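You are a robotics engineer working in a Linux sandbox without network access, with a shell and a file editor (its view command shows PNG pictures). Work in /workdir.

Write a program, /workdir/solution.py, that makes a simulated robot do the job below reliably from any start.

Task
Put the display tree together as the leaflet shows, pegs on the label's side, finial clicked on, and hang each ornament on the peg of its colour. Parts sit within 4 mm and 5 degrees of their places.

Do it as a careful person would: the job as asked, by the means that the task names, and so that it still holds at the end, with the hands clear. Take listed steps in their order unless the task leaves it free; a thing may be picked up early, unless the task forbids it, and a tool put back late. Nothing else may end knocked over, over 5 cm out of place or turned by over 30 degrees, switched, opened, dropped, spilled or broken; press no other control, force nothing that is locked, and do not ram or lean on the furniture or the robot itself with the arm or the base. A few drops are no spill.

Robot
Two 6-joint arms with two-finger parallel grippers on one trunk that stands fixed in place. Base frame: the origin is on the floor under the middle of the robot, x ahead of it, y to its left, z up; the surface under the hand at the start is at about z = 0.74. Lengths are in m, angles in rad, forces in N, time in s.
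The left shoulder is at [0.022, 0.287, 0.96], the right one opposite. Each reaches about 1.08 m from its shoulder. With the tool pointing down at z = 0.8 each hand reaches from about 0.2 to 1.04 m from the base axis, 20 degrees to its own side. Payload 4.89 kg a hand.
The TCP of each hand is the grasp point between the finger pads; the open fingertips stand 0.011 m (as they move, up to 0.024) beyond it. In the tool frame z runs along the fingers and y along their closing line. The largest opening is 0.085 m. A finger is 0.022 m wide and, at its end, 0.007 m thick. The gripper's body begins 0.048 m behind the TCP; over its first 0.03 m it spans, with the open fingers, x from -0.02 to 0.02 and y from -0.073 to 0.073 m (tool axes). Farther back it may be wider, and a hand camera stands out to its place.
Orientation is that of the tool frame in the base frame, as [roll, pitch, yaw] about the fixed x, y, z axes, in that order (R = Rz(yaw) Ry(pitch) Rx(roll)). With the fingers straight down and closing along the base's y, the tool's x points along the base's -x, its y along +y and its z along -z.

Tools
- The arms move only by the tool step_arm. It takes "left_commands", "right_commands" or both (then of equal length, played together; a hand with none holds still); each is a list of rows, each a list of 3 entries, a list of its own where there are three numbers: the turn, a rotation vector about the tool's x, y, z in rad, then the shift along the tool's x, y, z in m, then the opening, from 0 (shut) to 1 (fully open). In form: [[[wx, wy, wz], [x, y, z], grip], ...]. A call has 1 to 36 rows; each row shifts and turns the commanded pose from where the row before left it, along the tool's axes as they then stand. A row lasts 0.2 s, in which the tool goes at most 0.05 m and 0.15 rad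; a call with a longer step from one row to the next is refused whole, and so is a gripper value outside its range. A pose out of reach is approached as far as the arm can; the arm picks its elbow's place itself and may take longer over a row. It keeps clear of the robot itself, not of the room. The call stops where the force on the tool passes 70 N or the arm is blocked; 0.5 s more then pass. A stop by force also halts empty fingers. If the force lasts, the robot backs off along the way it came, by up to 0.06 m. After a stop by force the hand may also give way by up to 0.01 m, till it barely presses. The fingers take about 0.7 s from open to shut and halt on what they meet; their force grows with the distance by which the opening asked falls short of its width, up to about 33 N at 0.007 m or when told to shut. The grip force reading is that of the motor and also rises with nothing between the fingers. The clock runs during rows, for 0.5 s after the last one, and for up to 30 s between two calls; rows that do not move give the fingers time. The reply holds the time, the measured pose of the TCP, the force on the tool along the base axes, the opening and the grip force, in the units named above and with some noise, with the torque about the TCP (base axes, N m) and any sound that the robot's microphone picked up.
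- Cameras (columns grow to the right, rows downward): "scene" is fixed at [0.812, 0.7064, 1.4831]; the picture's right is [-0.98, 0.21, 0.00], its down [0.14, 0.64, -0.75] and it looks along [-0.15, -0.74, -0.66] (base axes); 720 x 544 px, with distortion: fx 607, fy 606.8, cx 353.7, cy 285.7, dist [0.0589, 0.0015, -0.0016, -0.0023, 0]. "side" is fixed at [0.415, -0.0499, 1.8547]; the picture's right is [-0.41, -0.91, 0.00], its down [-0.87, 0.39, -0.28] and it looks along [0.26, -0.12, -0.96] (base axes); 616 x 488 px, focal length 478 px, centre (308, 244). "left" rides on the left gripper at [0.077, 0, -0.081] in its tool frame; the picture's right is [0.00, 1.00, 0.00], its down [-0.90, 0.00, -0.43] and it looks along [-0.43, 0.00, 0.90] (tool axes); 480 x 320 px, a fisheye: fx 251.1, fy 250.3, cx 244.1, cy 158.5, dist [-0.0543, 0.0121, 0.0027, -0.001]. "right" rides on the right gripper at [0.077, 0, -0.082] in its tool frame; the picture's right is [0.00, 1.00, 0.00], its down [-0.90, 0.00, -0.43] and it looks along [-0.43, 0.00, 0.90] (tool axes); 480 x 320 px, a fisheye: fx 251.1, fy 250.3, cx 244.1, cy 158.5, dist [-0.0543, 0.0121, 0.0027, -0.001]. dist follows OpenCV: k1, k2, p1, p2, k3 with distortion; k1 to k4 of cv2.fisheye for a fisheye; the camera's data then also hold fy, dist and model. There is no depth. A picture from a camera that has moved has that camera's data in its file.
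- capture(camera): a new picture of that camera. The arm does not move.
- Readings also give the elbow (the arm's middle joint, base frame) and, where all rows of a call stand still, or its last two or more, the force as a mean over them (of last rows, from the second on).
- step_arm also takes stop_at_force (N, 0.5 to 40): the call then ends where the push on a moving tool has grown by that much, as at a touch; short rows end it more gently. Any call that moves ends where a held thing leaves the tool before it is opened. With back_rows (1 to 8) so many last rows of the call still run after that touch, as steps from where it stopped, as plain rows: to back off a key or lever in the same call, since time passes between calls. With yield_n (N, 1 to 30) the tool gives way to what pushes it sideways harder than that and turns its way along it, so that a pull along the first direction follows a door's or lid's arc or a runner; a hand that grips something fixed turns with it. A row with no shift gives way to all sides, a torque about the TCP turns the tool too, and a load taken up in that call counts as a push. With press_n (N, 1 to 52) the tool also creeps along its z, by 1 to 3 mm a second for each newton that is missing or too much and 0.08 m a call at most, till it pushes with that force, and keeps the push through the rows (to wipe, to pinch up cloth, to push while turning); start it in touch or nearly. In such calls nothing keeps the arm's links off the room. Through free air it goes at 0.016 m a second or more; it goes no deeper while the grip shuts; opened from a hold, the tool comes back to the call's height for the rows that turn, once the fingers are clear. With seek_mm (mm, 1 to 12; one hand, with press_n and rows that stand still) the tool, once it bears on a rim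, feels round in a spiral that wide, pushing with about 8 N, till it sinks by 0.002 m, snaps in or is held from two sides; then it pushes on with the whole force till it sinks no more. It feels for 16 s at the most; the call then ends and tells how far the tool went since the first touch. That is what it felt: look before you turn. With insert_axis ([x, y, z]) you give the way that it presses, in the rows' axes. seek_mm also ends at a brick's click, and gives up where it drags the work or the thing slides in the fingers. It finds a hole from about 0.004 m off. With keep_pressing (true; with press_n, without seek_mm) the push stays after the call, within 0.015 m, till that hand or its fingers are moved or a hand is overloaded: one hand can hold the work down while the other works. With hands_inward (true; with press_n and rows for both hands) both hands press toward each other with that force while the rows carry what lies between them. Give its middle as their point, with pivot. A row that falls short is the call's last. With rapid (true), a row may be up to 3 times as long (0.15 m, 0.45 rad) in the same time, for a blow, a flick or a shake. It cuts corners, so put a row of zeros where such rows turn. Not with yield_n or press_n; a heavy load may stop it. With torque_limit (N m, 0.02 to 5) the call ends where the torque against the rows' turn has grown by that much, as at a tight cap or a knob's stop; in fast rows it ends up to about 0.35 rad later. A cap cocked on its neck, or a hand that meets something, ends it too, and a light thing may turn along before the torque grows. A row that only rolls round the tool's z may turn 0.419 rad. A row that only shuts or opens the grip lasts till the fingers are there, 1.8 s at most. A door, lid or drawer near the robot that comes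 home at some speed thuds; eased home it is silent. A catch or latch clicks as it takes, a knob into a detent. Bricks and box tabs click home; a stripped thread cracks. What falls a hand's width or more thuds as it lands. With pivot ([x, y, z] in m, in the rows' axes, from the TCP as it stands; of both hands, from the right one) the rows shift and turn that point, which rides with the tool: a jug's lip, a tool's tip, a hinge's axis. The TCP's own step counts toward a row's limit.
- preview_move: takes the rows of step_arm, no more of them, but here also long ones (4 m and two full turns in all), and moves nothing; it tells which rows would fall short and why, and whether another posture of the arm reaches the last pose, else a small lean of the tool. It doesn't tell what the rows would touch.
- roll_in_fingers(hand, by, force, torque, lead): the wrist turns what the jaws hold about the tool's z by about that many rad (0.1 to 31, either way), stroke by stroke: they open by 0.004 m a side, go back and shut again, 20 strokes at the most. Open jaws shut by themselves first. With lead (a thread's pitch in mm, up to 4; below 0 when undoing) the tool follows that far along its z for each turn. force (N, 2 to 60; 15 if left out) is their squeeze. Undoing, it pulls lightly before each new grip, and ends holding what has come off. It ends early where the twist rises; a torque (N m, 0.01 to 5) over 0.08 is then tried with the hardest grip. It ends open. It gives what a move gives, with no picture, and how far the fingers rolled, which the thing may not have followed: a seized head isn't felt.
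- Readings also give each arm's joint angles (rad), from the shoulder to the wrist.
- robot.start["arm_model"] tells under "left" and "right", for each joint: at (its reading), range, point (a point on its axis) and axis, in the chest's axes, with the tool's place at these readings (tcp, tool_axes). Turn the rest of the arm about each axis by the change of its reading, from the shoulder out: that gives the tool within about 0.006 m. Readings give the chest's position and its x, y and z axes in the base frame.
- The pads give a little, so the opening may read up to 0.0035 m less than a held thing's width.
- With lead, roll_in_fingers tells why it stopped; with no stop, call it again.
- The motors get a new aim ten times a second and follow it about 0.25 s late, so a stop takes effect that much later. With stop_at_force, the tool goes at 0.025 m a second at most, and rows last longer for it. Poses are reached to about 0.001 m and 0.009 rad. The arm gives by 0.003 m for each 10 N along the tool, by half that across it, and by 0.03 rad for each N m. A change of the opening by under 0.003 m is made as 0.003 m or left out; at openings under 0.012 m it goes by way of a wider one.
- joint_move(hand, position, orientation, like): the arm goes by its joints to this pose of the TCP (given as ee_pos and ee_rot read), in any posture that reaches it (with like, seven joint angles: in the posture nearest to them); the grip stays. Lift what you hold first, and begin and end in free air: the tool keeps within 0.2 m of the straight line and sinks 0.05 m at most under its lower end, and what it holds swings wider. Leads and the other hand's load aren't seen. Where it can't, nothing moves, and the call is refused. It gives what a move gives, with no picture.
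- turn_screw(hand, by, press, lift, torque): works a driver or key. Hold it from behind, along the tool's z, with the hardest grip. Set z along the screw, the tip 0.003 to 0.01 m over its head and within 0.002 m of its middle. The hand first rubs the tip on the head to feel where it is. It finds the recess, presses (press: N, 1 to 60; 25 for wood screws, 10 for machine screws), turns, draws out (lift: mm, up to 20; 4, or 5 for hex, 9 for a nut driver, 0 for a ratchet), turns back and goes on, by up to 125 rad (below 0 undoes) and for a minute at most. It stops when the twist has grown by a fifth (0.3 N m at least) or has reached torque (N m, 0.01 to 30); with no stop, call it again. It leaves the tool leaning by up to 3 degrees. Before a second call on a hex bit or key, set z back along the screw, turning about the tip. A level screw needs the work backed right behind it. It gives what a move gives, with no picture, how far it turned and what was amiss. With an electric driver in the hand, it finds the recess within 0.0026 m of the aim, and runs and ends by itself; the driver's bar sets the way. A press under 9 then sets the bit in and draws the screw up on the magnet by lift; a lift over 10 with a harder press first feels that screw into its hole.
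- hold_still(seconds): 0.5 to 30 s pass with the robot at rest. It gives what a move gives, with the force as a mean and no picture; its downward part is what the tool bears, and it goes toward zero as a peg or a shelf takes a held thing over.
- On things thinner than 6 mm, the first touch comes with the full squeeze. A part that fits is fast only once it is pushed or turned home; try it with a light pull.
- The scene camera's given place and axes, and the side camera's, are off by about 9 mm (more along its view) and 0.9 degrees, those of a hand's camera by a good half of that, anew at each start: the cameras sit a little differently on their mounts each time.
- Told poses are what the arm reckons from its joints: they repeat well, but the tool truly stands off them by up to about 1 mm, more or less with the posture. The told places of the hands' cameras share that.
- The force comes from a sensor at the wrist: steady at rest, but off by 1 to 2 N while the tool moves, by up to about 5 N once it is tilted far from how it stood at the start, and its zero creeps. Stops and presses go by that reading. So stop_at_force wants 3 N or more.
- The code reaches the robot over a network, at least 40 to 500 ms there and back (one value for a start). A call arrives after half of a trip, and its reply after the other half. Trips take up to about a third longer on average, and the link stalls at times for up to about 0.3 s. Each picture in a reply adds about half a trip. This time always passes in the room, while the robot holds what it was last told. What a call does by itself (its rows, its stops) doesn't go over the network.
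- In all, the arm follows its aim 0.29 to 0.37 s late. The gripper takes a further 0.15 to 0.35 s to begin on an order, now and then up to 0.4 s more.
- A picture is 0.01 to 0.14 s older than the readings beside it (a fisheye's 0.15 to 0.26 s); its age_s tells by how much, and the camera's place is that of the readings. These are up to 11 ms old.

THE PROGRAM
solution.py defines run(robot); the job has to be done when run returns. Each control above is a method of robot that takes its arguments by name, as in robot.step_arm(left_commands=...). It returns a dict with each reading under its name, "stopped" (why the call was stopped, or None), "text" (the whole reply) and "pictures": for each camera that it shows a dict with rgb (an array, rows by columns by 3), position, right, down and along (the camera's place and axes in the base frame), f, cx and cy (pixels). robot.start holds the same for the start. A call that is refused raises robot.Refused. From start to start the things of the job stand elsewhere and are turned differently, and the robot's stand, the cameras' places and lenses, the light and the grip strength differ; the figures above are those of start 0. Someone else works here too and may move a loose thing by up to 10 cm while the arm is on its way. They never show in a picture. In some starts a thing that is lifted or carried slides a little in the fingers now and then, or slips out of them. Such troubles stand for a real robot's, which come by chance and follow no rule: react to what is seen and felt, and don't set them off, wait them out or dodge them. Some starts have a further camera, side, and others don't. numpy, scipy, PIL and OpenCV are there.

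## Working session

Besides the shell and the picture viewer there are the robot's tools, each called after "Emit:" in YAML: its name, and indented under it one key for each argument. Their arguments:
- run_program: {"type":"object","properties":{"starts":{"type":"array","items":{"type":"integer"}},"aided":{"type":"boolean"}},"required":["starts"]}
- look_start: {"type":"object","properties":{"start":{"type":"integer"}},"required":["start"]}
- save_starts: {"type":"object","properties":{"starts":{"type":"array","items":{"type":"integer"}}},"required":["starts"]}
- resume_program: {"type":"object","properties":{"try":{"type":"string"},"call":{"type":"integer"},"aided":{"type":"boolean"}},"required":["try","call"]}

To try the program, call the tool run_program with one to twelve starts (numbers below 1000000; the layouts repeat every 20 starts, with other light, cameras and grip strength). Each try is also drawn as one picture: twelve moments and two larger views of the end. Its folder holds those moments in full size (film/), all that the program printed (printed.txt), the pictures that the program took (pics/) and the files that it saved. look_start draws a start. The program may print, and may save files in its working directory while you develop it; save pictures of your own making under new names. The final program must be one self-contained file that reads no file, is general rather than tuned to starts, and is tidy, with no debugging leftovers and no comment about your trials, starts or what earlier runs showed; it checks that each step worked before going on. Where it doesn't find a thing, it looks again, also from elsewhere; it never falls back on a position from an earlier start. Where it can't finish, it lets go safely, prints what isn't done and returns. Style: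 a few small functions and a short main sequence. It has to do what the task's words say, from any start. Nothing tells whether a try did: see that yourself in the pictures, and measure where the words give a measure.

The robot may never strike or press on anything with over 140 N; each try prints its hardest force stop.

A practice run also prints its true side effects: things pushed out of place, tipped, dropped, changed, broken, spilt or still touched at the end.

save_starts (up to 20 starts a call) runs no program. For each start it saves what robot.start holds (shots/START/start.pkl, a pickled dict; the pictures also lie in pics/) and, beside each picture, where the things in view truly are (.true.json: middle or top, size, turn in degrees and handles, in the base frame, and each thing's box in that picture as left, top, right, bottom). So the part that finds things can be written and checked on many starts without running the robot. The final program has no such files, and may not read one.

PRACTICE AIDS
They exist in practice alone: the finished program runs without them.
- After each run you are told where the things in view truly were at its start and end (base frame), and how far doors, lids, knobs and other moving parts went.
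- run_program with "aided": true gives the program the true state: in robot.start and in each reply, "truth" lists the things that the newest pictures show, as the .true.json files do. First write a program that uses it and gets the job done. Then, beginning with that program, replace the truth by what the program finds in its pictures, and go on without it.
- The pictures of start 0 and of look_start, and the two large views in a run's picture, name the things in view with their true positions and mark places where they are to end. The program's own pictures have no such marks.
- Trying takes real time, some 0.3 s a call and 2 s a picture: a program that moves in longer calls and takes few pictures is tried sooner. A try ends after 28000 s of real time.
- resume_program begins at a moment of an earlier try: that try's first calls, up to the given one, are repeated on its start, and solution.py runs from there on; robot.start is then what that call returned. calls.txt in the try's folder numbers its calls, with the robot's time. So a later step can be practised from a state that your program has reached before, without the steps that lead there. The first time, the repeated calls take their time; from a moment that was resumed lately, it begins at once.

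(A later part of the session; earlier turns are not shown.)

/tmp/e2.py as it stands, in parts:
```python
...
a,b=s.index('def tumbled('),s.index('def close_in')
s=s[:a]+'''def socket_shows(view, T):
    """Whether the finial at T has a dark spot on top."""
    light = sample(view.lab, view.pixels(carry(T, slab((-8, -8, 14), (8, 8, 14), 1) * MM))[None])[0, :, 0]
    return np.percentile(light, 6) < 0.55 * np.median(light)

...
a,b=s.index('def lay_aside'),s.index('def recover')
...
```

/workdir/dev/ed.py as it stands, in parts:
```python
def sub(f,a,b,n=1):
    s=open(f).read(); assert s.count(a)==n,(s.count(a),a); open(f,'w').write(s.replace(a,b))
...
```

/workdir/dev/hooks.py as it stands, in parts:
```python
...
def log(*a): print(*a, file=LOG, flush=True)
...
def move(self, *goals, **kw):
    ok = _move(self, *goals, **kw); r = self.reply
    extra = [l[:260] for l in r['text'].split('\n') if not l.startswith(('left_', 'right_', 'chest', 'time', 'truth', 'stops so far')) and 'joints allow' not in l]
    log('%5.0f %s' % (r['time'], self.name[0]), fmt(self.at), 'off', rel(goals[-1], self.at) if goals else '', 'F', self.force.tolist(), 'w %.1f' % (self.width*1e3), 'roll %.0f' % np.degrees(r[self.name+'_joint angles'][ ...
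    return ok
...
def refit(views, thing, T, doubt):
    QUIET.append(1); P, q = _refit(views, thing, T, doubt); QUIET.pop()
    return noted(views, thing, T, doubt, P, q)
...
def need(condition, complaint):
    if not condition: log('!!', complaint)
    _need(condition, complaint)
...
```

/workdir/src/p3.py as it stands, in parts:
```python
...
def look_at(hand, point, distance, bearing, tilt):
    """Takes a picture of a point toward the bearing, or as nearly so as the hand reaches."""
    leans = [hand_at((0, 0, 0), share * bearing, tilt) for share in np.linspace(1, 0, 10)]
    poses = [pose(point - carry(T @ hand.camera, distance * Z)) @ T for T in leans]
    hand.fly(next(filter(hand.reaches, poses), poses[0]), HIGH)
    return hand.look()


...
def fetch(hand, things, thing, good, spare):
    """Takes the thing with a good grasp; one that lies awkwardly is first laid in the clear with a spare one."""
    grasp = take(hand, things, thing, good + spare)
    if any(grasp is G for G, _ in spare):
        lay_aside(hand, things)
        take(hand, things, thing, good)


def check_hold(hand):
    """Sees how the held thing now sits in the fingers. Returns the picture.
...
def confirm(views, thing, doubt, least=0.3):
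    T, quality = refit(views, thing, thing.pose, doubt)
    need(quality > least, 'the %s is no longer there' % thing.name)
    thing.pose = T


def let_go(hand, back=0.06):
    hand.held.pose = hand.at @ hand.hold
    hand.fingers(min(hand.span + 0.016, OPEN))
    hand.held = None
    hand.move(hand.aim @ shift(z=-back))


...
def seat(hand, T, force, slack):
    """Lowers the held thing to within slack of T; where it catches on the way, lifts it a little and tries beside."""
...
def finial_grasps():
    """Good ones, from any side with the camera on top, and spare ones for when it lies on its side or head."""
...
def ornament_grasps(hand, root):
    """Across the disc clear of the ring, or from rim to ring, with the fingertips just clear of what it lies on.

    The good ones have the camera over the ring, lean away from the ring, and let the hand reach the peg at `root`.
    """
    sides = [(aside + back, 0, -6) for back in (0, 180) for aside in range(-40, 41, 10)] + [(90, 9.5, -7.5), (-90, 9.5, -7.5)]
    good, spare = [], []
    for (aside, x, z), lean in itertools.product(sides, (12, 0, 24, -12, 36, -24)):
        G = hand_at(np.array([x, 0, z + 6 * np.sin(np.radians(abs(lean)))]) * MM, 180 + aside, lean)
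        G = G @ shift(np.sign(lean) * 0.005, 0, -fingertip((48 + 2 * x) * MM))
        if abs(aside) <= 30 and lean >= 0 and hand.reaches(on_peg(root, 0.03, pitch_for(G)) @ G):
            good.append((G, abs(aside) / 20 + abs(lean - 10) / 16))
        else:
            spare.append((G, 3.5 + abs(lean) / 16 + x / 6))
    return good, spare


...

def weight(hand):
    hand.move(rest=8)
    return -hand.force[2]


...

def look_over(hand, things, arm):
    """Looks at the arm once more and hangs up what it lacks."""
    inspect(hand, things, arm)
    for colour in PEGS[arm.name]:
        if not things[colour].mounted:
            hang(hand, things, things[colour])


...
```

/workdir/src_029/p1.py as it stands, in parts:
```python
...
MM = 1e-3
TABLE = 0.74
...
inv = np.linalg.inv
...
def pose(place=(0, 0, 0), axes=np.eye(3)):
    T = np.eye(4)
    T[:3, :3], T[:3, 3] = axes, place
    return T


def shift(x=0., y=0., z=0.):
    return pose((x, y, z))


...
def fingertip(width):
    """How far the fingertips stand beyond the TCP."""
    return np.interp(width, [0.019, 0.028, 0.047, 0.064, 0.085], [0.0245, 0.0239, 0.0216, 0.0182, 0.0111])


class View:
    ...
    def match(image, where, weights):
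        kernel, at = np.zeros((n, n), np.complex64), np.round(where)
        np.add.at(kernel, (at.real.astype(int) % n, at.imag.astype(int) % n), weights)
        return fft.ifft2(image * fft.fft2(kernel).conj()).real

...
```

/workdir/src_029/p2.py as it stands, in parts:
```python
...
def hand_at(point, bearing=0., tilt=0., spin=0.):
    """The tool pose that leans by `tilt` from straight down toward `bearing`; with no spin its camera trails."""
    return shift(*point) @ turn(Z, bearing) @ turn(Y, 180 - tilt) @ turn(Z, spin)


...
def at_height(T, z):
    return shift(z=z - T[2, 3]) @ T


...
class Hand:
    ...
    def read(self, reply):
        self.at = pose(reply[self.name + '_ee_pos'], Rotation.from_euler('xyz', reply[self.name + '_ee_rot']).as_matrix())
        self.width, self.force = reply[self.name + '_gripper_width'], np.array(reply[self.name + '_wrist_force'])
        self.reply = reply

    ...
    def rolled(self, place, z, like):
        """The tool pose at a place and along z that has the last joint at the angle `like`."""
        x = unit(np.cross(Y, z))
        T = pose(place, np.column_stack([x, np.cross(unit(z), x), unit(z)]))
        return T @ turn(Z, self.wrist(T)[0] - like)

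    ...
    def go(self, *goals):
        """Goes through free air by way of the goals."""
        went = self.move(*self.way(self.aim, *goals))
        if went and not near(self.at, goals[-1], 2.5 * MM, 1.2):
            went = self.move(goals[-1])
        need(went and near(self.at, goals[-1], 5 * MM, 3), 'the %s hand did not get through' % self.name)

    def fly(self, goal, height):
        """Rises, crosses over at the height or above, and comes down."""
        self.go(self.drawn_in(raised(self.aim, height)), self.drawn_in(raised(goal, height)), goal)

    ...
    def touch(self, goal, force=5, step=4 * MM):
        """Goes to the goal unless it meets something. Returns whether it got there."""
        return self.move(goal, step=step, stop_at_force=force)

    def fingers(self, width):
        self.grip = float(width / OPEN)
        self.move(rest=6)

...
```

```bash
cd /workdir; for r in 030_start25 030_start56 030_start32; do echo "--- $r"; awk '/== click_finial/{f=1} /== look_over/{f=0} f' runs/$r/log.txt | awk '/short arm/{g=1} g' | cut -c1-200 | sed 's/stopped in row.*/STOP/' | head -60; done; grep -m1 -o "stopped in row.*" runs/030_start32/log.txt
```

```text
--- 030_start25
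      fit v111 short arm [774.7 -101.2 959.4|2.8 0.2 1.1] moved (0.5 -0.2 0.4|0.4 0.2 0.2) q 0.74 TRUE [0.775, -0.116, 0.951] yaw 3.0 tilt 3 z [0.941, 0.96]
 1086 l [774.6 -87.5 1008.0|-90.0 -45.0 -179.9] off (-1.1 0.1 -0.7|0.1 -0.0 0.0) F [1.8, 0.1, -4.0] w 28.3 roll 111
 1088 l [774.6 -87.5 1008.0|-90.0 -45.0 -179.9] off  F [1.8, -0.3, -4.0] w 28.3 roll 111
 1089 l [774.6 -87.5 1008.0|-90.0 -45.0 -179.9] off (-0.9 0.1 -0.9|0.1 -0.0 0.0) F [1.9, 0.0, -4.0] w 28.3 roll 111
 1090 l [775.4 -89.1 1008.1|-89.9 -45.0 -179.9] off (0.3 -0.7 0.2|0.2 -0.0 -0.1) F [1.9, 0.1, -3.9] w 28.3 roll 112
 1092 l [774.4 -89.1 1008.0|-90.0 -45.0 -179.9] off (0.2 0.3 0.2|0.1 -0.0 0.0) F [1.8, 0.2, -4.1] w 28.3 roll 112
 1095 l [774.4 -88.9 990.5|-89.9 -45.0 -180.0] off (5.9 0.3 -5.8|0.1 -0.0 -0.1) F [1.4, -0.1, -2.8] w 28.3 roll 112 STOP
      SNAP hidden
 1099 l [774.9 -88.8 984.3|-90.3 -45.3 -179.6] off (13.2 -0.5 -13.4|0.1 0.3 0.3) F [2.2, -0.3, -2.3] w 28.0 roll 111 heard: sn-ap STOP
 1104 l [774.9 -87.9 984.3|-90.4 -45.7 -179.7] off (17.1 -0.1 -18.2|-0.2 0.4 0.1) F [2.1, -0.7, -1.5] w 28.0 roll 111 STOP
 1106 l [774.9 -88.7 987.4|-90.1 -44.9 179.9] off (-0.8 0.0 1.9|-0.1 -0.8 -0.2) F [2.2, -0.2, -7.7] w 28.0 roll 111
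 1109 l [774.9 -88.7 987.4|-90.1 -44.9 179.8] off  F [2.5, -0.3, -7.5] w 28.0 roll 111
 1111 l [774.9 -88.9 984.3|-90.1 -45.0 179.9] off (2.8 -0.0 -1.4|-0.1 -0.7 -0.2) F [2.4, -0.2, -3.1] w 28.0 roll 111 STOP
 1114 l [774.9 -88.9 984.3|-90.1 -45.0 179.9] off  F [2.1, -0.1, -3.8] w 44.8 roll 111
 1115 l [775.1 -46.1 1026.5|-90.1 -45.0 179.9] off (-0.4 -0.1 -0.1|-0.0 0.0 -0.0) F [1.9, -0.3, -3.9] w 44.8 roll 107
--- 030_start56
      fit v84 short arm [771.9 -33.2 958.7|1.2 0.3 1.1] moved (0.5 -0.8 0.6|0.6 0.1 -0.2) q 0.77 TRUE [0.772, -0.048, 0.951] yaw 1.0 tilt 3 z [0.941, 0.96]
  800 l [773.1 -21.1 1008.3|-90.0 -45.0 -179.8] off (-0.2 -1.3 -0.2|0.2 0.0 0.0) F [-2.0, 0.3, 0.4] w 27.8 roll 105
  803 l [773.0 -21.1 1008.2|-90.0 -45.0 -179.8] off  F [-2.2, 0.1, 0.2] w 27.8 roll 105
  804 l [773.0 -21.1 1008.2|-90.0 -45.0 -179.8] off (-0.2 -1.2 -0.2|0.2 0.0 0.0) F [-2.0, 0.3, 0.1] w 27.8 roll 105
  805 l [772.2 -21.7 1008.3|-90.0 -45.0 -179.8] off (0.3 -0.4 0.2|0.2 0.0 0.0) F [-2.1, 0.4, 0.0] w 27.8 roll 105
  808 l [772.1 -21.6 990.6|-90.0 -45.0 -179.8] off (6.1 -0.3 -5.7|0.2 0.0 0.0) F [-2.1, -0.2, 1.0] w 27.8 roll 105 STOP
      SNAP hidden
  813 l [772.3 -21.1 983.3|-90.4 -45.4 -179.4] off (12.2 -0.2 -12.9|0.1 0.3 0.3) F [-2.6, -0.1, 1.4] w 27.8 roll 105 heard: sn-ap STOP
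  817 l [772.4 -20.8 983.4|-90.4 -45.4 -179.5] off (17.7 -0.3 -17.8|-0.1 0.0 -0.0) F [-2.8, 0.2, 3.2] w 27.8 roll 105 heard: pop STOP
  820 l [771.7 -21.3 987.5|-90.1 -45.0 -179.9] off (-0.3 0.7 1.0|-0.2 -0.4 -0.2) F [-2.7, 0.0, -0.5] w 27.8 roll 105
  822 l [771.7 -21.3 987.5|-90.1 -45.0 -179.9] off  F [-2.5, 0.0, -0.3] w 27.8 roll 105
!! the finial does not click
  824 l [771.7 -21.3 987.5|-90.1 -45.0 -179.9] off  F [-2.6, -0.1, -0.1] w 27.8 roll 105
  827 l [848.5 108.3 789.7|-89.4 -44.7 179.5] off (-1.1 1.4 -0.5|-0.1 -0.3 -0.4) F [-2.1, 0.3, -0.3] w 28.1 roll 91
  831 l [848.6 108.1 769.6|-89.4 -44.7 179.5] off (1.1 1.3 -2.4|-0.1 -0.3 -0.4) F [-1.9, 0.5, 1.1] w 28.1 roll 91 STOP
  833 l [848.6 108.1 769.6|-89.4 -44.7 179.5] off  F [-2.1, 0.2, 0.2] w 44.4 roll 91
  835 l [848.3 150.6 812.1|-89.4 -44.7 179.5] off (-0.3 0.4 -0.1|-0.0 -0.0 -0.0) F [-2.2, 0.1, 0.5] w 44.4 roll 87
  837 l [848.3 150.5 812.1|-89.4 -44.7 179.5] off  F [-2.8, -0.2, 0.5] w 44.4 roll 87
  838 l [848.4 171.9 862.9|-89.4 -44.7 179.5] off (-0.8 0.3 0.1|0.0 -0.0 -0.0) F [-2.9, 0.7, 0.4] w 44.4 roll 85
  844 l [813.3 96.4 1050.2|-180.0 4.9 -179.8] off (0.3 0.1 -0.2|0.2 0.1 -0.0) F [-0.6, 0.2, 0.5] w 85.1 roll 14
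      spot v85 finial [848.6 96.3 759.0|0.0 0.0 0.0] s 0.71
      fit v85 finial [849.3 96.8 759.2|-0.0 -0.0 0.0] moved (0.7 0.5 0.2|0.0 -0.0 -0.0) q 0.81 TRUE [0.848, 0.097, 0.761] yaw 93.0 tilt 0 z [0.745, 0.776]
  851 l [849.6 108.1 830.1|-90.3 -45.3 -179.7] off (-0.3 -0.3 0.3|0.1 0.3 0.2) F [-2.9, 0.1, 0.7] w 38.1 roll 91
      fit v86 finial [848.3 97.1 762.2|-0.0 -0.0 0.0] moved (-1.1 0.3 3.0|0.0 0.0 -0.0) q 0.97 TRUE [0.848, 0.097, 0.761] yaw 93.0 tilt 0 z [0.745, 0.776]
  855 l [848.4 107.7 788.2|-90.3 -45.3 -179.7] off (0.3 -0.1 0.7|0.1 0.3 0.2) F [-2.8, -0.2, 1.1] w 38.1 roll 91
      fit v87 finial [848.1 96.9 762.6|-0.0 -0.0 0.0] moved (-0.1 -0.2 0.4|-0.0 0.0 -0.0) q 0.96 TRUE [0.848, 0.097, 0.761] yaw 93.0 tilt 0 z [0.745, 0.776]
  857 l [848.6 107.8 773.6|-90.3 -45.3 -179.7] off (0.1 -0.5 0.5|0.1 0.3 0.2) F [-3.0, 0.2, 0.2] w 38.1 roll 91
  860 l [848.6 107.8 773.6|-90.3 -45.3 -179.7] off  F [-2.8, 0.0, -0.1] w 28.1 roll 91
  861 l [848.6 107.8 813.7|-90.3 -45.3 -179.7] off (0.1 -0.5 0.4|0.1 0.3 0.2) F [-2.1, 0.1, -0.4] w 28.1 roll 91
  865 l [771.6 17.6 1012.5|-90.3 -45.3 -179.7] off (0.2 0.3 -0.2|0.1 0.3 0.2) F [-2.2, -0.3, 0.1] w 28.1 roll 101
      fit v88 finial [771.6 6.6 1001.5|-0.1 -0.2 0.0] moved (0.0 -0.1 0.0|-0.0 -0.0 -0.0) q 0.63 TRUE [0.771, 0.007, 0.999] yaw 93.0 tilt 0 z [0.984, 1.015]
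      fit v88 finial [771.6 6.5 1001.2|-0.1 -0.2 0.0] moved (-0.0 -0.2 -0.3|0.0 0.0 -0.0) q 0.66 TRUE [0.771, 0.007, 0.999] yaw 93.0 tilt 0 z [0.984, 1.015]
      fit v88 short arm [771.9 -33.5 958.8|1.3 0.2 1.5] moved (0.1 -0.3 0.1|0.4 -0.1 0.2) q 0.75 TRUE [0.772, -0.048, 0.951] yaw 1.0 tilt 3 z [0.941, 0.96]
  867 l [771.4 -22.9 1007.5|-90.3 -45.3 -179.7] off (0.4 0.5 0.1|0.1 0.3 0.2) F [-2.4, 0.4, -0.1] w 28.1 roll 105
  869 l [771.4 -22.8 1007.4|-90.3 -45.3 -179.7] off  F [-2.6, 0.3, 0.1] w 28.1 roll 105
  870 l [771.4 -22.8 1007.4|-90.3 -45.3 -179.7] off (0.1 0.5 0.2|0.1 0.3 0.2) F [-2.6, 0.1, -0.1] w 28.1 roll 105
  874 l [771.6 -22.7 989.2|-90.3 -45.3 -179.7] off (5.7 0.3 -5.5|0.1 0.3 0.2) F [-2.2, 0.4, 1.2] w 28.1 roll 105 STOP
      SNAP hidden
  878 l [771.9 -22.2 983.4|-90.8 -45.8 -179.2] off (13.3 -0.4 -13.9|0.1 0.5 0.4) F [-1.9, -0.1, 1.5] w 28.5 roll 105 heard: sn-ap STOP
  883 l [772.1 -22.2 983.2|-91.0 -46.1 -179.2] off (17.8 -0.5 -17.3|-0.2 0.3 0.1) F [-2.2, 0.1, 2.9] w 28.5 roll 104 STOP
  885 l [771.6 -22.5 986.1|-90.1 -45.1 -179.9] off (-1.3 0.5 1.7|-0.1 -1.0 -0.6) F [-2.5, 0.5, -3.4] w 28.5 roll 105
  887 l [771.7 -22.5 986.1|-90.1 -45.1 -179.9] off  F [-2.1, 0.2, -3.1] w 28.5 roll 105
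  890 l [772.0 -22.5 983.5|-90.1 -45.3 -179.9] off (2.6 0.1 -2.1|-0.1 -0.9 -0.6) F [-2.1, 0.0, 0.6] w 28.5 roll 105 STOP
  893 l [771.9 -22.5 983.5|-90.1 -45.3 -179.9] off  F [-1.9, 0.0, 0.0] w 44.8 roll 105
  894 l [772.1 20.9 1025.5|-90.1 -45.3 -179.9] off (-0.7 -0.1 -0.4|-0.0 -0.0 0.0) F [-2.2, 0.2, 0.0] w 44.8 roll 100
--- 030_start32
      fit v97 short arm [654.6 -56.0 959.1|-2.5 0.3 0.1] moved (0.3 -0.5 0.3|0.4 0.3 -0.0) q 0.72 TRUE [0.654, -0.07, 0.951] yaw -2.0 tilt 3 z [0.941, 0.96]
  966 l [653.7 -46.0 1007.3|-90.2 -45.0 180.0] off (0.4 0.9 1.1|-0.2 -0.0 0.1) F [-0.8, 1.9, -2.3] w 27.7 roll 110
  968 l [653.7 -46.0 1007.3|-90.2 -45.0 180.0] off  F [-0.6, 1.9, -2.1] w 27.7 roll 110
  969 l [653.7 -46.0 1007.3|-90.2 -45.0 180.0] off (0.7 0.9 0.7|-0.2 -0.0 0.1) F [-0.9, 2.2, -2.2] w 27.7 roll 110
  970 l [654.2 -45.0 1006.9|-90.2 -45.0 -179.9] off (-0.3 0.4 0.3|-0.0 -0.0 0.1) F [-0.6, 1.8, -2.1] w 27.7 roll 110
  973 l [654.4 -44.9 988.9|-90.2 -45.0 -179.9] off (4.9 0.2 -5.1|-0.0 -0.0 0.1) F [-0.8, 1.3, -1.3] w 27.7 roll 110 STOP
      SNAP hidden
  977 l [655.0 -44.6 987.2|-90.7 -45.5 -179.4] off (16.3 -0.6 -16.7|0.1 0.5 0.4) F [0.0, 1.3, -1.3] w 27.7 roll 110 heard: sn-ap STOP
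  982 l [655.7 -44.3 983.6|-90.9 -45.7 -179.2] off (15.0 -0.9 -15.2|0.1 0.2 0.1) F [-0.5, 0.9, 1.5] w 27.7 roll 110 STOP
  984 l [654.5 -44.9 987.1|-90.9 -45.1 -179.2] off (-0.6 1.2 1.5|-0.0 -0.6 0.0) F [0.8, 1.2, -6.0] w 27.7 roll 110
  986 l [654.5 -44.9 987.1|-90.9 -45.1 -179.2] off  F [0.7, 1.3, -5.8] w 27.7 roll 110
  989 l [654.7 -45.1 983.6|-90.8 -45.1 -179.3] off (2.7 1.0 -1.5|-0.1 -0.6 -0.0) F [-0.1, 1.7, -1.8] w 27.7 roll 110 STOP
  991 l [654.8 -45.1 983.7|-90.8 -45.1 -179.3] off  F [0.0, 1.8, -1.8] w 44.0 roll 110
  993 l [654.6 -2.8 1025.6|-90.8 -45.1 -179.3] off (-0.1 0.0 0.4|0.0 0.0 0.0) F [-0.4, 1.2, -2.4] w 44.0 roll 105
stopped in row 11 (left hand): the force on the tool changed by as much as was asked; the commanded pose now lies on the row's line, as far along as the tool got
```

```bash
cd /workdir; awk '/== hang green/{f=1} /== hang yellow/{f=0} f' runs/030_start25/log.txt | cut -c1-190 | sed 's/stopped in row.*/STOP/' | grep -v "spot v" | head -90
```

```text
== hang green
  329 l [382.6 421.2 1130.5|179.6 -0.1 179.9] off (-2.6 1.2 -0.5|-0.1 0.1 0.4) F [0.0, -0.4, -0.1] w 44.4 roll -25
  330 l [380.1 419.5 1130.5|-179.9 -0.1 179.9] off (-0.1 -0.5 -0.5|-0.1 0.1 -0.1) F [0.3, -0.4, 0.1] w 44.4 roll -25
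  335 r [854.0 -427.1 1049.2|-179.8 -0.1 179.7] off (0.1 1.6 0.8|-0.3 0.1 -0.2) F [-1.1, 0.2, 0.0] w 85.1 roll -10
      fit v32 green [855.2 -447.5 751.8|-78.8 0.0 -0.0] moved (-0.2 -1.3 -0.2|-0.0 0.0 1.2) q 0.83 TRUE [0.858, -0.457, 0.744] yaw -168.0 tilt 0 z [0.74, 0.749]
      fit v32 orange [761.4 -345.6 752.2|158.8 -0.0 -0.0] moved (-0.9 0.2 0.2|-0.0 -0.0 -1.2) q 0.65 TRUE [0.752, -0.343, 0.749] yaw 66.0 tilt 0 z [0.745, 0.754]
      fit v32 pink [859.9 -273.2 751.9|-159.2 -0.0 -0.0] moved (1.9 -0.8 -0.1|-0.0 -0.0 0.8) q 0.68 TRUE [0.852, -0.278, 0.748] yaw 118.0 tilt 6 z [0.739, 0.757]
  345 r [868.4 -452.2 816.8|11.4 24.0 -179.5] off (0.8 -2.3 0.5|0.4 0.0 -0.2) F [-0.9, 0.2, 0.4] w 77.3 roll 161
  347 r [869.0 -454.3 817.8|11.2 24.2 180.0] off (0.5 -0.2 -0.4|-0.0 -0.2 0.0) F [-0.5, -0.3, 0.9] w 77.3 roll 161
      fit v33 green [854.5 -448.2 746.6|-78.3 -0.2 -0.2] moved (0.5 -0.8 -2.4|-0.2 -0.2 0.5) q 0.78 TRUE [0.858, -0.457, 0.744] yaw -168.0 tilt 0 z [0.74, 0.749]
  351 r [868.2 -454.3 771.3|11.4 24.1 179.3] off (0.1 -0.7 -1.2|-0.4 0.1 0.2) F [-0.9, -0.2, 1.1] w 77.3 roll 161
      fit v34 green [853.6 -448.4 747.3|-78.3 -0.1 -0.2] moved (0.1 -0.9 0.6|-0.0 0.1 -0.0) q 0.74 TRUE [0.858, -0.457, 0.744] yaw -168.0 tilt 0 z [0.74, 0.749]
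  353 r [868.1 -455.3 757.6|11.5 24.1 179.5] off (0.4 0.2 -2.1|-0.3 0.1 0.1) F [-1.0, -0.9, 3.0] w 77.7 roll 161
  355 r [869.7 -451.6 765.8|11.6 23.9 179.0] off  F [0.7, 5.8, 17.9] w 47.6 roll 161
!! the fingers missed the green
  357 r [869.7 -451.6 765.8|11.6 23.9 179.0] off  F [0.8, 5.6, 17.9] w 47.6 roll 161
  361 r [871.6 -450.6 770.2|11.7 23.7 178.2] off  F [1.2, 0.3, 6.2] w 48.6 roll 161
  362 r [878.2 -452.4 793.4|11.8 23.9 179.6] off (8.3 3.0 33.9|1.4 -0.2 -0.1) F [-0.5, -0.1, 0.0] w 47.6 roll 161 right hand out of reach, approached as far as the arm can: row 2 (row 2: joi
  372 r [853.6 -428.9 1050.5|179.7 -0.2 -179.7] off (0.0 -0.2 -0.5|0.3 0.2 0.3) F [-1.0, 0.4, -0.1] w 85.1 roll -10
      fit v35 green [852.3 -467.3 751.9|-59.9 -0.0 -0.0] moved (-0.4 1.6 -0.1|-0.0 -0.0 0.1) q 0.79 TRUE [0.859, -0.476, 0.744] yaw -151.0 tilt 0 z [0.74, 0.749]
      fit v35 orange [760.4 -347.8 752.3|151.1 -0.0 0.0] moved (-1.1 -1.0 0.3|0.0 -0.0 1.1) q 0.62 TRUE [0.752, -0.343, 0.749] yaw 66.0 tilt 0 z [0.745, 0.754]
      fit v35 pink [858.9 -273.8 752.0|-159.1 -0.0 -0.0] moved (1.1 0.2 0.0|-0.0 -0.0 0.9) q 0.67 TRUE [0.852, -0.278, 0.748] yaw 118.0 tilt 6 z [0.739, 0.757]
  382 r [866.8 -470.0 818.0|29.8 24.1 180.0] off (-0.5 0.1 -0.2|0.1 -0.1 0.3) F [-0.2, 0.1, 0.2] w 77.3 roll 144
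      fit v36 green [852.5 -468.5 746.9|-60.4 -0.5 -0.2] moved (1.2 -0.4 -2.1|-0.2 -0.5 -0.5) q 0.75 TRUE [0.859, -0.476, 0.744] yaw -151.0 tilt 0 z [0.74, 0.749]
  386 r [867.2 -470.9 771.2|28.9 24.1 179.3] off (-0.3 -0.1 -0.6|-0.0 0.0 0.5) F [-0.7, 0.9, 0.3] w 77.3 roll 145
      fit v37 green [851.8 -468.5 747.2|-61.1 -0.1 0.3] moved (-0.3 -0.6 0.4|0.5 0.4 -0.7) q 0.71 TRUE [0.859, -0.476, 0.744] yaw -151.0 tilt 0 z [0.74, 0.749]
  388 r [867.0 -472.1 757.0|28.7 23.8 179.9] off (-0.4 1.0 -1.0|0.0 -0.1 0.1) F [-0.7, -0.5, 3.0] w 77.7 roll 145
  391 r [868.9 -468.3 765.8|28.7 23.6 179.4] off  F [-0.8, 8.2, 17.7] w 47.6 roll 145
!! the fingers missed the green
  393 r [868.9 -468.3 765.8|28.7 23.6 179.4] off  F [-0.7, 8.2, 17.8] w 47.6 roll 145
  396 r [869.4 -468.0 767.0|28.7 23.8 179.0] off  F [0.3, -0.5, 0.4] w 47.9 roll 145
  398 r [877.5 -466.1 814.3|28.5 23.8 179.8] off (0.5 2.4 9.6|0.5 -0.2 0.2) F [0.2, 0.1, -0.1] w 47.9 roll 145
  407 r [851.5 -429.3 1049.8|-179.9 0.3 180.0] off (0.3 -0.6 0.2|-0.0 -0.3 -0.1) F [-0.5, 0.1, -0.1] w 84.7 roll -11
      fit v38 green [854.5 -476.3 752.0|-60.3 0.0 -0.0] moved (0.3 0.1 -0.0|-0.0 0.0 -0.3) q 0.87 TRUE [0.861, -0.486, 0.744] yaw -151.0 tilt 0 z [0.74, 0.749]
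      fit v38 orange [761.4 -345.6 752.2|158.5 -0.0 -0.0] moved (-1.1 -0.1 0.2|-0.0 -0.0 -1.5) q 0.64 TRUE [0.752, -0.343, 0.749] yaw 66.0 tilt 0 z [0.745, 0.754]
  417 r [869.7 -479.0 817.2|29.8 24.0 -179.9] off (0.4 0.4 0.3|0.1 -0.0 -0.1) F [-0.5, -0.1, 0.0] w 76.6 roll 143
      fit v39 green [855.4 -478.0 747.3|-60.8 -0.2 -0.3] moved (1.9 -0.1 -1.7|-0.3 -0.2 -0.5) q 0.74 TRUE [0.861, -0.486, 0.744] yaw -151.0 tilt 0 z [0.74, 0.749]
  421 r [871.1 -481.8 769.6|29.2 24.4 179.8] off (0.8 1.5 1.1|-0.1 -0.1 -0.1) F [-0.3, -0.1, 0.9] w 76.6 roll 144
      fit v40 green [853.8 -478.5 747.3|-61.1 0.0 0.2] moved (-0.3 -1.6 -0.0|0.6 0.2 -0.3) q 0.69 TRUE [0.861, -0.486, 0.744] yaw -151.0 tilt 0 z [0.74, 0.749]
  424 r [868.9 -481.8 757.2|28.7 23.7 179.9] off (-0.4 0.6 -1.2|-0.1 0.1 0.2) F [0.2, 0.2, 1.4] w 77.3 roll 144 STOP
  426 r [870.8 -478.9 765.3|28.4 23.5 178.8] off  F [-0.3, 0.5, 3.1] w 47.9 roll 145 STOP
!! the fingers missed the green
  428 r [871.7 -478.0 767.6|28.4 23.4 178.5] off  F [0.5, 1.7, 6.8] w 45.8 roll 145
  430 r [872.0 -477.7 768.7|28.5 23.7 178.3] off  F [0.9, -0.1, 3.2] w 46.9 roll 145
  432 r [881.8 -473.3 822.4|28.3 23.6 178.9] off (0.4 1.4 2.8|0.4 -0.2 0.1) F [-0.4, -0.7, 0.4] w 46.5 roll 145
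  440 r [774.3 -101.4 1050.0|-179.7 0.0 -180.0] off (1.0 -0.4 0.0|0.0 -0.0 -0.3) F [-0.6, 0.2, 0.5] w 85.1 roll 14
      fit v41 foot [774.8 -99.8 765.8|2.3 0.1 0.0] moved (1.9 1.2 -4.2|0.0 0.1 2.3) q 0.48 TRUE [0.774, -0.1, 0.755] yaw 2.0 tilt 0 z [0.74, 0.77]
  446 r [771.6 -223.9 936.9|-89.7 15.2 -179.7] off (0.3 0.6 -0.1|0.2 -0.2 -0.3) F [-0.4, 0.5, 0.6] w 85.1 roll -90
      fit v42 foot [775.4 -99.9 769.9|2.2 -0.0 -0.0] moved (0.6 -0.1 -0.1|-0.0 -0.0 -0.1) q 0.49 TRUE [0.774, -0.1, 0.755] yaw 2.0 tilt 0 z [0.74, 0.77]
      label ratio 4.11 [775.4 -99.9 769.9|2.2 -0.0 -0.0] TRUE [0.774, -0.1, 0.755] yaw 2.0 tilt 0 z [0.74, 0.77]
  452 r [854.2 -429.3 1049.8|-179.6 0.1 -179.8] off (-0.4 -0.6 0.2|0.2 -0.1 -0.4) F [-0.5, 1.0, 0.2] w 85.1 roll -11
      fit v43 green [855.4 -492.7 751.9|-51.5 0.0 -0.0] moved (0.4 1.8 -0.1|-0.0 0.0 -1.5) q 0.72 TRUE [0.863, -0.501, 0.744] yaw -144.0 tilt 0 z [0.74, 0.749]
      fit v43 orange [760.6 -347.5 752.5|151.5 -0.0 0.0] moved (-1.2 -1.4 0.5|0.0 -0.0 1.5) q 0.67 TRUE [0.752, -0.343, 0.749] yaw 66.0 tilt 0 z [0.745, 0.754]
  462 r [870.4 -493.4 817.8|38.5 23.9 179.8] off (-0.3 0.3 -0.1|-0.2 0.1 -0.0) F [-0.3, 0.5, -0.2] w 77.3 roll 135
      fit v44 green [856.4 -493.8 747.2|-54.2 -0.1 -0.0] moved (1.5 0.1 -1.8|-0.0 -0.1 -2.7) q 0.78 TRUE [0.863, -0.501, 0.744] yaw -144.0 tilt 0 z [0.74, 0.749]
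  465 r [871.9 -494.9 770.7|36.1 24.0 179.8] off (0.3 0.5 -0.1|-0.2 0.0 -0.3) F [-0.3, 0.4, 0.4] w 77.3 roll 137
      fit v45 green [855.7 -494.4 747.6|-54.8 0.2 0.1] moved (0.1 -1.0 0.4|0.1 0.3 -0.6) q 0.73 TRUE [0.863, -0.501, 0.744] yaw -144.0 tilt 0 z [0.74, 0.749]
  468 r [871.7 -495.7 757.4|35.1 23.6 -179.9] off (0.2 0.8 -1.4|-0.0 0.3 0.2) F [-1.3, 0.7, 2.2] w 77.7 roll 137
  471 r [873.4 -494.2 765.1|35.1 23.4 179.3] off  F [2.1, 7.4, 16.3] w 47.9 roll 137
!! the fingers missed the green
  473 r [873.5 -494.2 765.1|35.1 23.4 179.2] off  F [2.0, 7.2, 16.6] w 47.9 roll 138
  475 r [873.4 -494.1 765.2|35.1 23.4 179.2] off  F [-0.4, 1.2, 0.4] w 47.9 roll 138
  477 r [881.0 -489.3 813.2|35.6 23.7 -179.6] off (1.1 0.6 9.8|0.9 -0.3 -0.5) F [0.1, 0.1, -0.6] w 47.9 roll 138
  486 r [856.3 -428.1 1050.0|180.0 0.1 -179.6] off (-0.6 0.6 0.0|0.4 -0.1 0.0) F [-0.4, 0.1, 0.5] w 85.1 roll -10
      fit v46 green [861.1 -499.9 751.9|-67.6 -0.0 0.0] moved (-0.3 -2.1 -0.1|0.0 -0.0 2.4) q 0.77 TRUE [0.867, -0.51, 0.744] yaw -156.0 tilt 0 z [0.74, 0.749]
      fit v46 orange [760.9 -345.8 752.2|159.0 -0.0 -0.0] moved (-0.5 0.6 0.2|-0.0 -0.0 -1.0) q 0.65 TRUE [0.752, -0.343, 0.749] yaw 66.0 tilt 0 z [0.745, 0.754]
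  494 r [866.1 -486.8 823.1|72.2 24.4 179.7] off (0.6 0.8 -0.4|-0.2 -0.4 0.1) F [-0.7, 1.0, -0.4] w 58.1 roll 101
      fit v47 green [863.2 -501.8 747.7|-65.4 -1.2 0.5] moved (2.6 1.3 -1.3|0.6 -1.2 2.2) q 0.84 TRUE [0.867, -0.51, 0.744] yaw -156.0 tilt 0 z [0.74, 0.749]
  498 r [867.4 -489.0 776.4|73.9 24.8 178.8] off (0.1 0.9 0.2|0.2 -0.2 0.1) F [-0.6, 0.6, -0.3] w 58.1 roll 99
      fit v48 green [862.9 -502.1 747.8|-65.2 -0.9 0.3] moved (0.2 -0.4 0.0|-0.2 0.3 0.2) q 0.74 TRUE [0.867, -0.51, 0.744] yaw -156.0 tilt 0 z [0.74, 0.749]
  500 r [867.5 -490.0 762.6|74.0 24.9 178.9] off (-0.8 1.4 -0.6|-0.1 -0.5 0.4) F [-1.3, -0.1, 2.8] w 58.4 roll 99
  502 r [867.4 -489.2 764.6|74.1 24.5 179.1] off  F [-0.6, 1.0, 6.0] w 47.9 roll 99
  504 r [867.3 -489.2 802.1|74.0 24.5 178.9] off (1.0 -0.1 2.3|-0.2 0.1 0.1) F [-0.2, 0.9, -0.3] w 47.9 roll 99
  505 r [867.1 -489.3 804.3|74.0 24.5 178.9] off (-0.0 -0.3 0.3|-0.2 0.1 0.1) F [-0.7, 0.8, -0.6] w 47.9 roll 99
  509 r [763.6 -430.7 785.6|20.4 24.2 -179.9] off (-0.6 0.3 0.6|-0.1 -0.1 -0.4) F [-0.2, 0.4, 0.1] w 47.9 roll 154
  512 r [763.8 -430.7 769.8|20.4 24.2 -179.9] off (-3.3 0.4 -6.1|-0.1 -0.1 -0.4) F [-0.4, 0.5, 1.2] w 47.9 roll 154 STOP
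  515 r [763.8 -430.8 769.8|20.4 24.2 -179.9] off  F [-0.4, 0.4, 0.1] w 63.7 roll 154
  516 r [786.8 -422.7 824.3|20.4 24.2 -179.9] off (-0.1 0.4 0.3|0.0 0.0 0.0) F [-0.5, 0.2, 0.3] w 63.7 roll 155
  526 r [750.5 -429.0 1050.0|179.9 0.1 -180.0] off (0.6 -0.3 0.0|0.0 -0.1 0.1) F [-0.5, 1.1, -0.3] w 85.1 roll -12
      fit v49 green [751.3 -435.5 752.2|-121.0 0.0 0.0] moved (-0.0 0.2 0.2|0.0 0.0 -1.0) q 0.83 TRUE [0.747, -0.444, 0.749] yaw 150.0 tilt 0 z [0.745, 0.754]
      fit v49 yellow [652.7 -333.9 752.4|1.9 -0.0 0.0] moved (-0.2 0.1 0.4|0.0 -0.0 1.9) q 0.61 TRUE [0.663, -0.334, 0.749] yaw -86.0 tilt 0 z [0.745, 0.754]
      fit v49 orange [759.7 -348.2 752.2|151.2 0.0 -0.0] moved (1.0 0.5 0.2|-0.0 0.0 1.2) q 0.57 TRUE [0.752, -0.343, 0.749] yaw 66.0 tilt 0 z [0.745, 0.754]
      fit v49 red [653.1 -415.0 752.6|-0.7 -0.0 0.0] moved (0.7 -0.1 0.6|0.0 -0.0 -0.7) q 0.85 TRUE [0.663, -0.415, 0.749] yaw -90.0 tilt 0 z [0.745, 0.754]
      fit v49 pink [859.2 -274.1 751.5|-158.5 -0.0 -0.0] moved (2.2 -0.4 -0.5|-0.0 -0.0 1.5) q 0.66 TRUE [0.852, -0.278, 0.748] yaw 118.0 tilt 6 z [0.739, 0.757]
      fit v49 purple [651.8 -494.2 752.2|-0.1 0.0 -0.0] moved (-0.7 0.6 0.2|-0.0 0.0 -0.1) q 0.53 TRUE [0.663, -0.494, 0.749] yaw -86.0 tilt 0 z [0.745, 0.754]
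  531 r [751.3 -435.4 829.6|-121.2 0.1 179.9] off (-0.1 0.0 -0.2|-0.1 -0.1 0.2) F [0.1, 0.8, 0.7] w 58.4 roll -71
      fit v50 green [751.9 -435.2 753.4|-119.9 -0.7 0.0] moved (-0.6 0.3 -0.6|0.0 -0.7 1.2) q 0.82 TRUE [0.747, -0.444, 0.749] yaw 150.0 tilt 0 z [0.745, 0.754]
  535 r [751.4 -435.6 784.2|-120.2 -0.9 -179.9] off (0.8 0.2 -0.4|0.1 0.2 0.3) F [-0.1, 0.1, 0.4] w 58.4 roll -72
      fit v51 green [751.7 -435.2 753.6|-119.4 -0.5 0.2] moved (0.1 -0.1 0.2|0.2 0.2 0.4) q 0.15 TRUE [0.767, -0.42, 0.749] yaw 151.0 tilt 0 z [0.745, 0.754]
!! the green is no longer there
```

```bash
cd /workdir; grep -n "G = " src_022/p3.py src_025/p3.py | head; cat > dev/t_gr.py <<'E'
import glob,re,sys,collections
import numpy as np
from scipy.spatial.transform import Rotation as R
S=collections.defaultdict(list)
for d in sorted(sum((glob.glob('runs/%s*_start*'%p) for p in sys.argv[1:]),[])):
    try: L=[l for l in open(d+'/log.txt') if not l.startswith('      ')]
    except: continue
    for i in range(1,len(L)-2):
        m=re.match(r' *\d+ r \[(\S+) (\S+) (\S+)\|(\S+) (\S+) (\S+)\] off  F \[(.*?)\] w (\S+)',L[i]); p=re.match(r' *\d+ r \[(\S+) (\S+) (\S+)\|.*off \(.*w (\S+)',L[i-1])
        if m and p and float(m[3])<790 and float(p[4])>float(m[8])+4 and float(p[4])<80:
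            z=R.from_euler('ZYX',[float(m[k]) for k in (4,5,6)],degrees=True).as_matrix()
            lean=int(round(-np.degrees(np.arcsin(z[2,0]))/12)*12); kind='ring' if float(p[4])>70 else 'disc'
            bad=[l.strip() for l in L[i+1:i+3] if l.startswith('!!')]
            S[kind,lean].append((float(m[8]),eval('['+m[7]+']')[2],float(m[3])-float(p[3]),bad,d))
for k,v in sorted(S.items()):
    print(k,len(v),'Fz med %.1f max %.1f'%(np.median([a[1] for a in v]),max(a[1] for a in v)),'rise med %.1f'%np.median([a[2] for a in v]),'bad',[(a[4][5:],a[0],a[3][0][3:22]) for a in v if a[3] and 'DROP' not in a[3][0]])
E
python3 dev/t_gr.py 020 021 022 023 024 025 027 028 029 030
```

```text
src_022/p3.py:274:        G = hand_at((0, 0, -0.006 + 0.006 * np.sin(np.radians(abs(lean)))), 180 + aside, lean)
src_025/p3.py:320:        G = hand_at(np.array([x, 0, z + 6 * np.sin(np.radians(abs(lean)))]) * MM, 180 + aside, lean)
src_025/p3.py:321:        G = G @ shift(np.sign(lean) * 0.005, 0, -fingertip((48 + 2 * x) * MM))Traceback (most recent call last):
  File "/workdir/dev/t_gr.py", line 10, in <module>
    if m and p and float(m[3])<790 and float(p[4])>float(m[8])+4 and float(p[4])<80:
                                       ~~~~~^^^^^^
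ValueError: could not convert string to float: 'lies'
```

```bash
cd /workdir; sed -n 268,282p src_022/p3.py; sed -i 's/off \\(\.\*w (\\S+)/off \\(.*?\\] w (\\S+)/' dev/t_gr.py; python3 dev/t_gr.py 020 021 022 023 024 025 027 028 029 030
```

```text
FINIAL_GRASPS = [(hand_at((0, 0, 0), bearing, 45, 180) @ shift(z=-0.016), abs(wrap(bearing + 90)) / 60) for bearing in range(-180, 180, 15)]


def ornament_grasps():
    """By the rim, with the camera over the ring and the fingertips just clear of what it lies on."""
    for aside, lean in itertools.product(range(-40, 41, 10), (12, 0, 24, -12, 36, -24)):
        G = hand_at((0, 0, -0.006 + 0.006 * np.sin(np.radians(abs(lean)))), 180 + aside, lean)
        yield G @ shift(np.sign(lean) * 0.005, 0, -fingertip(0.048)), abs(aside) / 10 + abs(lean - 10) / 8


def clear_finial(hand, things, finial):
    """Lays the finial in the stick tray if it stands where the foot has to go."""
    tray = things['stick tray'].pose
    if np.all(np.abs(carry(inv(tray), finial.pose[:3, 3])[:2]) < (0.165, 0.12)):
        return
('disc', -24) 7 Fz med 4.4 max 6.1 rise med 1.8 bad []
('disc', -12) 18 Fz med 2.7 max 9.8 rise med 0.4 bad [('023_start25', 48.3, 'the right hand did '), ('023_start30', 48.7, 'the right hand did '), ('023_start33', 47.6, 'the right hand did ')]
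('disc', 0) 40 Fz med 0.3 max 6.5 rise med 0.1 bad []
('disc', 12) 272 Fz med 2.5 max 8.9 rise med 0.6 bad []
('disc', 24) 52 Fz med 5.2 max 10.7 rise med 1.8 bad []
('disc', 36) 9 Fz med 5.3 max 6.6 rise med 1.8 bad [('027_start25', 46.9, 'the right hand did ')]
('ring', 12) 2 Fz med 4.0 max 5.2 rise med 1.8 bad []
('ring', 24) 8 Fz med 16.7 max 19.1 rise med 8.1 bad [('025_start25', 47.9, 'the fingers missed '), ('025_start25', 47.9, 'the fingers missed '), ('030_start25', 47.6, 'the fingers missed '), ('030_start25', 47.6, 'the fingers missed '), ('030_start25', 47.9, 'the fingers missed '), ('030_start25', 47.9, 'the fingers missed ')]
```

```bash
cd /workdir; cat > /tmp/e.py <<'E'
exec(open('dev/ed.py').read())
s=open(p3).read()
a,b=s.index('def weight(hand):'),s.index('def look_over(')
s=s[:a]+'''def set_finial(hand, things, finial):
    """Sets the finial loosely on the mast's tip."""
    arm = things['short arm']
    fetch(hand, things, finial, *finial_grasps())
    upright = pose(axes=(hand_at((0, 0, 0), -90, 45, 180) @ hand.hold)[:3, :3])

    def over_tip(height, beside=0.):
        return shift(0, beside, height) @ pose(arm.pose[:3, 3] + 0.0214 * Z) @ upright

    hand.fly(over_tip(0.021, 0.04) @ inv(hand.hold), 1.02)
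    confirm([check_hold(hand)], arm, (3, 3, 1, 1, 1, 2))
    hand.move(over_tip(0.016) @ inv(hand.hold), step=0.02)
    seat(hand, over_tip(0), 4, 4 * MM)
    let_go(hand)


def click_finial(hand, things, finial):
    """Presses the finial down with the ends of the shut fingers till it is heard to click."""
    if finial.pose[2, 3] < things['short arm'].pose[2, 3]:
        set_finial(hand, things, finial)
    top = things['short arm'].pose[:3, 3] + 0.034 * Z
    view = look_at(hand, top, 0.14, -60, 30)
    T, quality = refit([view], finial, pose(top - 0.0145 * Z), (2, 2, 1.5, 0.1, 0.1, 0.1))
    finial.pose = T if quality > 0.4 else at_height(T, TABLE + finial.rest)
    need(quality > 0.4, 'the finial is not on the tip')
    presses = [pose(T[:3, 3]) @ hand_at((0, 0, 0), -40, tilt) @ shift(0, 3 * MM, -0.048) for tilt in range(0, 21, 4)]
    above = next(filter(hand.reaches, presses), presses[-1])
    hand.fingers(0)
    hand.go(above @ shift(z=-0.01), above)
    for force in (18, 30):
        hand.touch(shift(z=-0.03) @ above, force, 1 * MM)
        finial.mounted = any(sound in hand.reply['text'] for sound in ('snap', 'click'))
        if finial.mounted:
            break
    hand.move(shift(z=0.03) @ above)
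    need(finial.mounted, 'the finial does not click')


'''+s[b:]
open(p3,'w').write(s)
sub(p3,'''    sides = [(aside + back, 0, -6) for back in (0, 180) for aside in range(-40, 41, 10)] + [(90, 9.5, -7.5), (-90, 9.5, -7.5)]
    good, spare = [], []
    for (aside, x, z), lean in itertools.product(sides, (12, 0, 24, -12, 36, -24)):
        G = hand_at(np.array([x, 0, z + 6 * np.sin(np.radians(abs(lean)))]) * MM, 180 + aside, lean)
        G = G @ shift(np.sign(lean) * 0.005, 0, -fingertip((48 + 2 * x) * MM))
''','''    sides = [(aside + back, 0, -6, 5) for back in (0, 180) for aside in range(-40, 41, 10)]
    sides += [(aside, 9.5, -8.5, -5) for aside in (90, -90)]
    good, spare = [], []
    for (aside, x, z, off_middle), lean in itertools.product(sides, (12, 0, 24, -12, 36, -24)):
        G = hand_at(np.array([x, 0, z + 6 * np.sin(np.radians(abs(lean)))]) * MM, 180 + aside, lean)
        G = G @ shift(np.sign(lean) * off_middle * MM, 0, -fingertip((48 + 2 * x) * MM))
''')
E
python3 /tmp/e.py; ./build.sh src/p1.py src/p2.py src/p3.py dev/hooks.py; grep -n "def let_go" -A8 src/p3.py
```

```text
1291 solution.py
241:def let_go(hand, back=0.06):
242-    hand.held.pose = hand.at @ hand.hold
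243-    hand.fingers(min(hand.span + 0.016, OPEN))
244-    hand.held = None
245-    hand.move(hand.aim @ shift(z=-back))
246-
247-
248-def bring(hand, things, T):
249-    """Carries the held thing to T, no higher than it must."""
```

```bash
cd /workdir; cat > /tmp/e.py <<'E'
exec(open('dev/ed.py').read())
s=open(p3).read()
a,b=s.index('def click_finial('),s.index('def look_over(')
s=s[:a]+'''def click_finial(hand, things, finial):
    """Presses the finial down with the end of one shut finger, as upright as the hand reaches, till it is heard to click."""
    tip = things['short arm'].pose[:3, 3]
    if finial.pose[2, 3] < tip[2]:
        set_finial(hand, things, finial)
    leans = [hand_at((0, 0, 0), -40, tilt)[:3, 2] for tilt in range(0, 21, 4)]
    poses = [hand.rolled(tip + 0.03 * Z - 0.039 * z, z, 105) @ shift(y=3 * MM) for z in leans]
    above = next(filter(hand.reaches, poses), poses[-1])
    hand.grip = 0.
    hand.fly(above, above[2, 3] + 0.015)
    for force in (18, 30):
        if not finial.mounted:
            hand.touch(shift(z=-0.035) @ above, force, 1 * MM)
            finial.mounted = any(sound in hand.reply['text'] for sound in ('snap', 'click'))
    if hand.at[2, 3] < above[2, 3] - 0.022:
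        finial.pose = at_height(finial.pose, TABLE + finial.rest)
    hand.move(above @ shift(z=-0.02))
    need(finial.mounted, 'the finial does not click')


'''+s[b:]
open(p3,'w').write(s)
E
python3 /tmp/e.py; ./build.sh src/p1.py src/p2.py src/p3.py dev/hooks.py
```

```text
1289 solution.py
```

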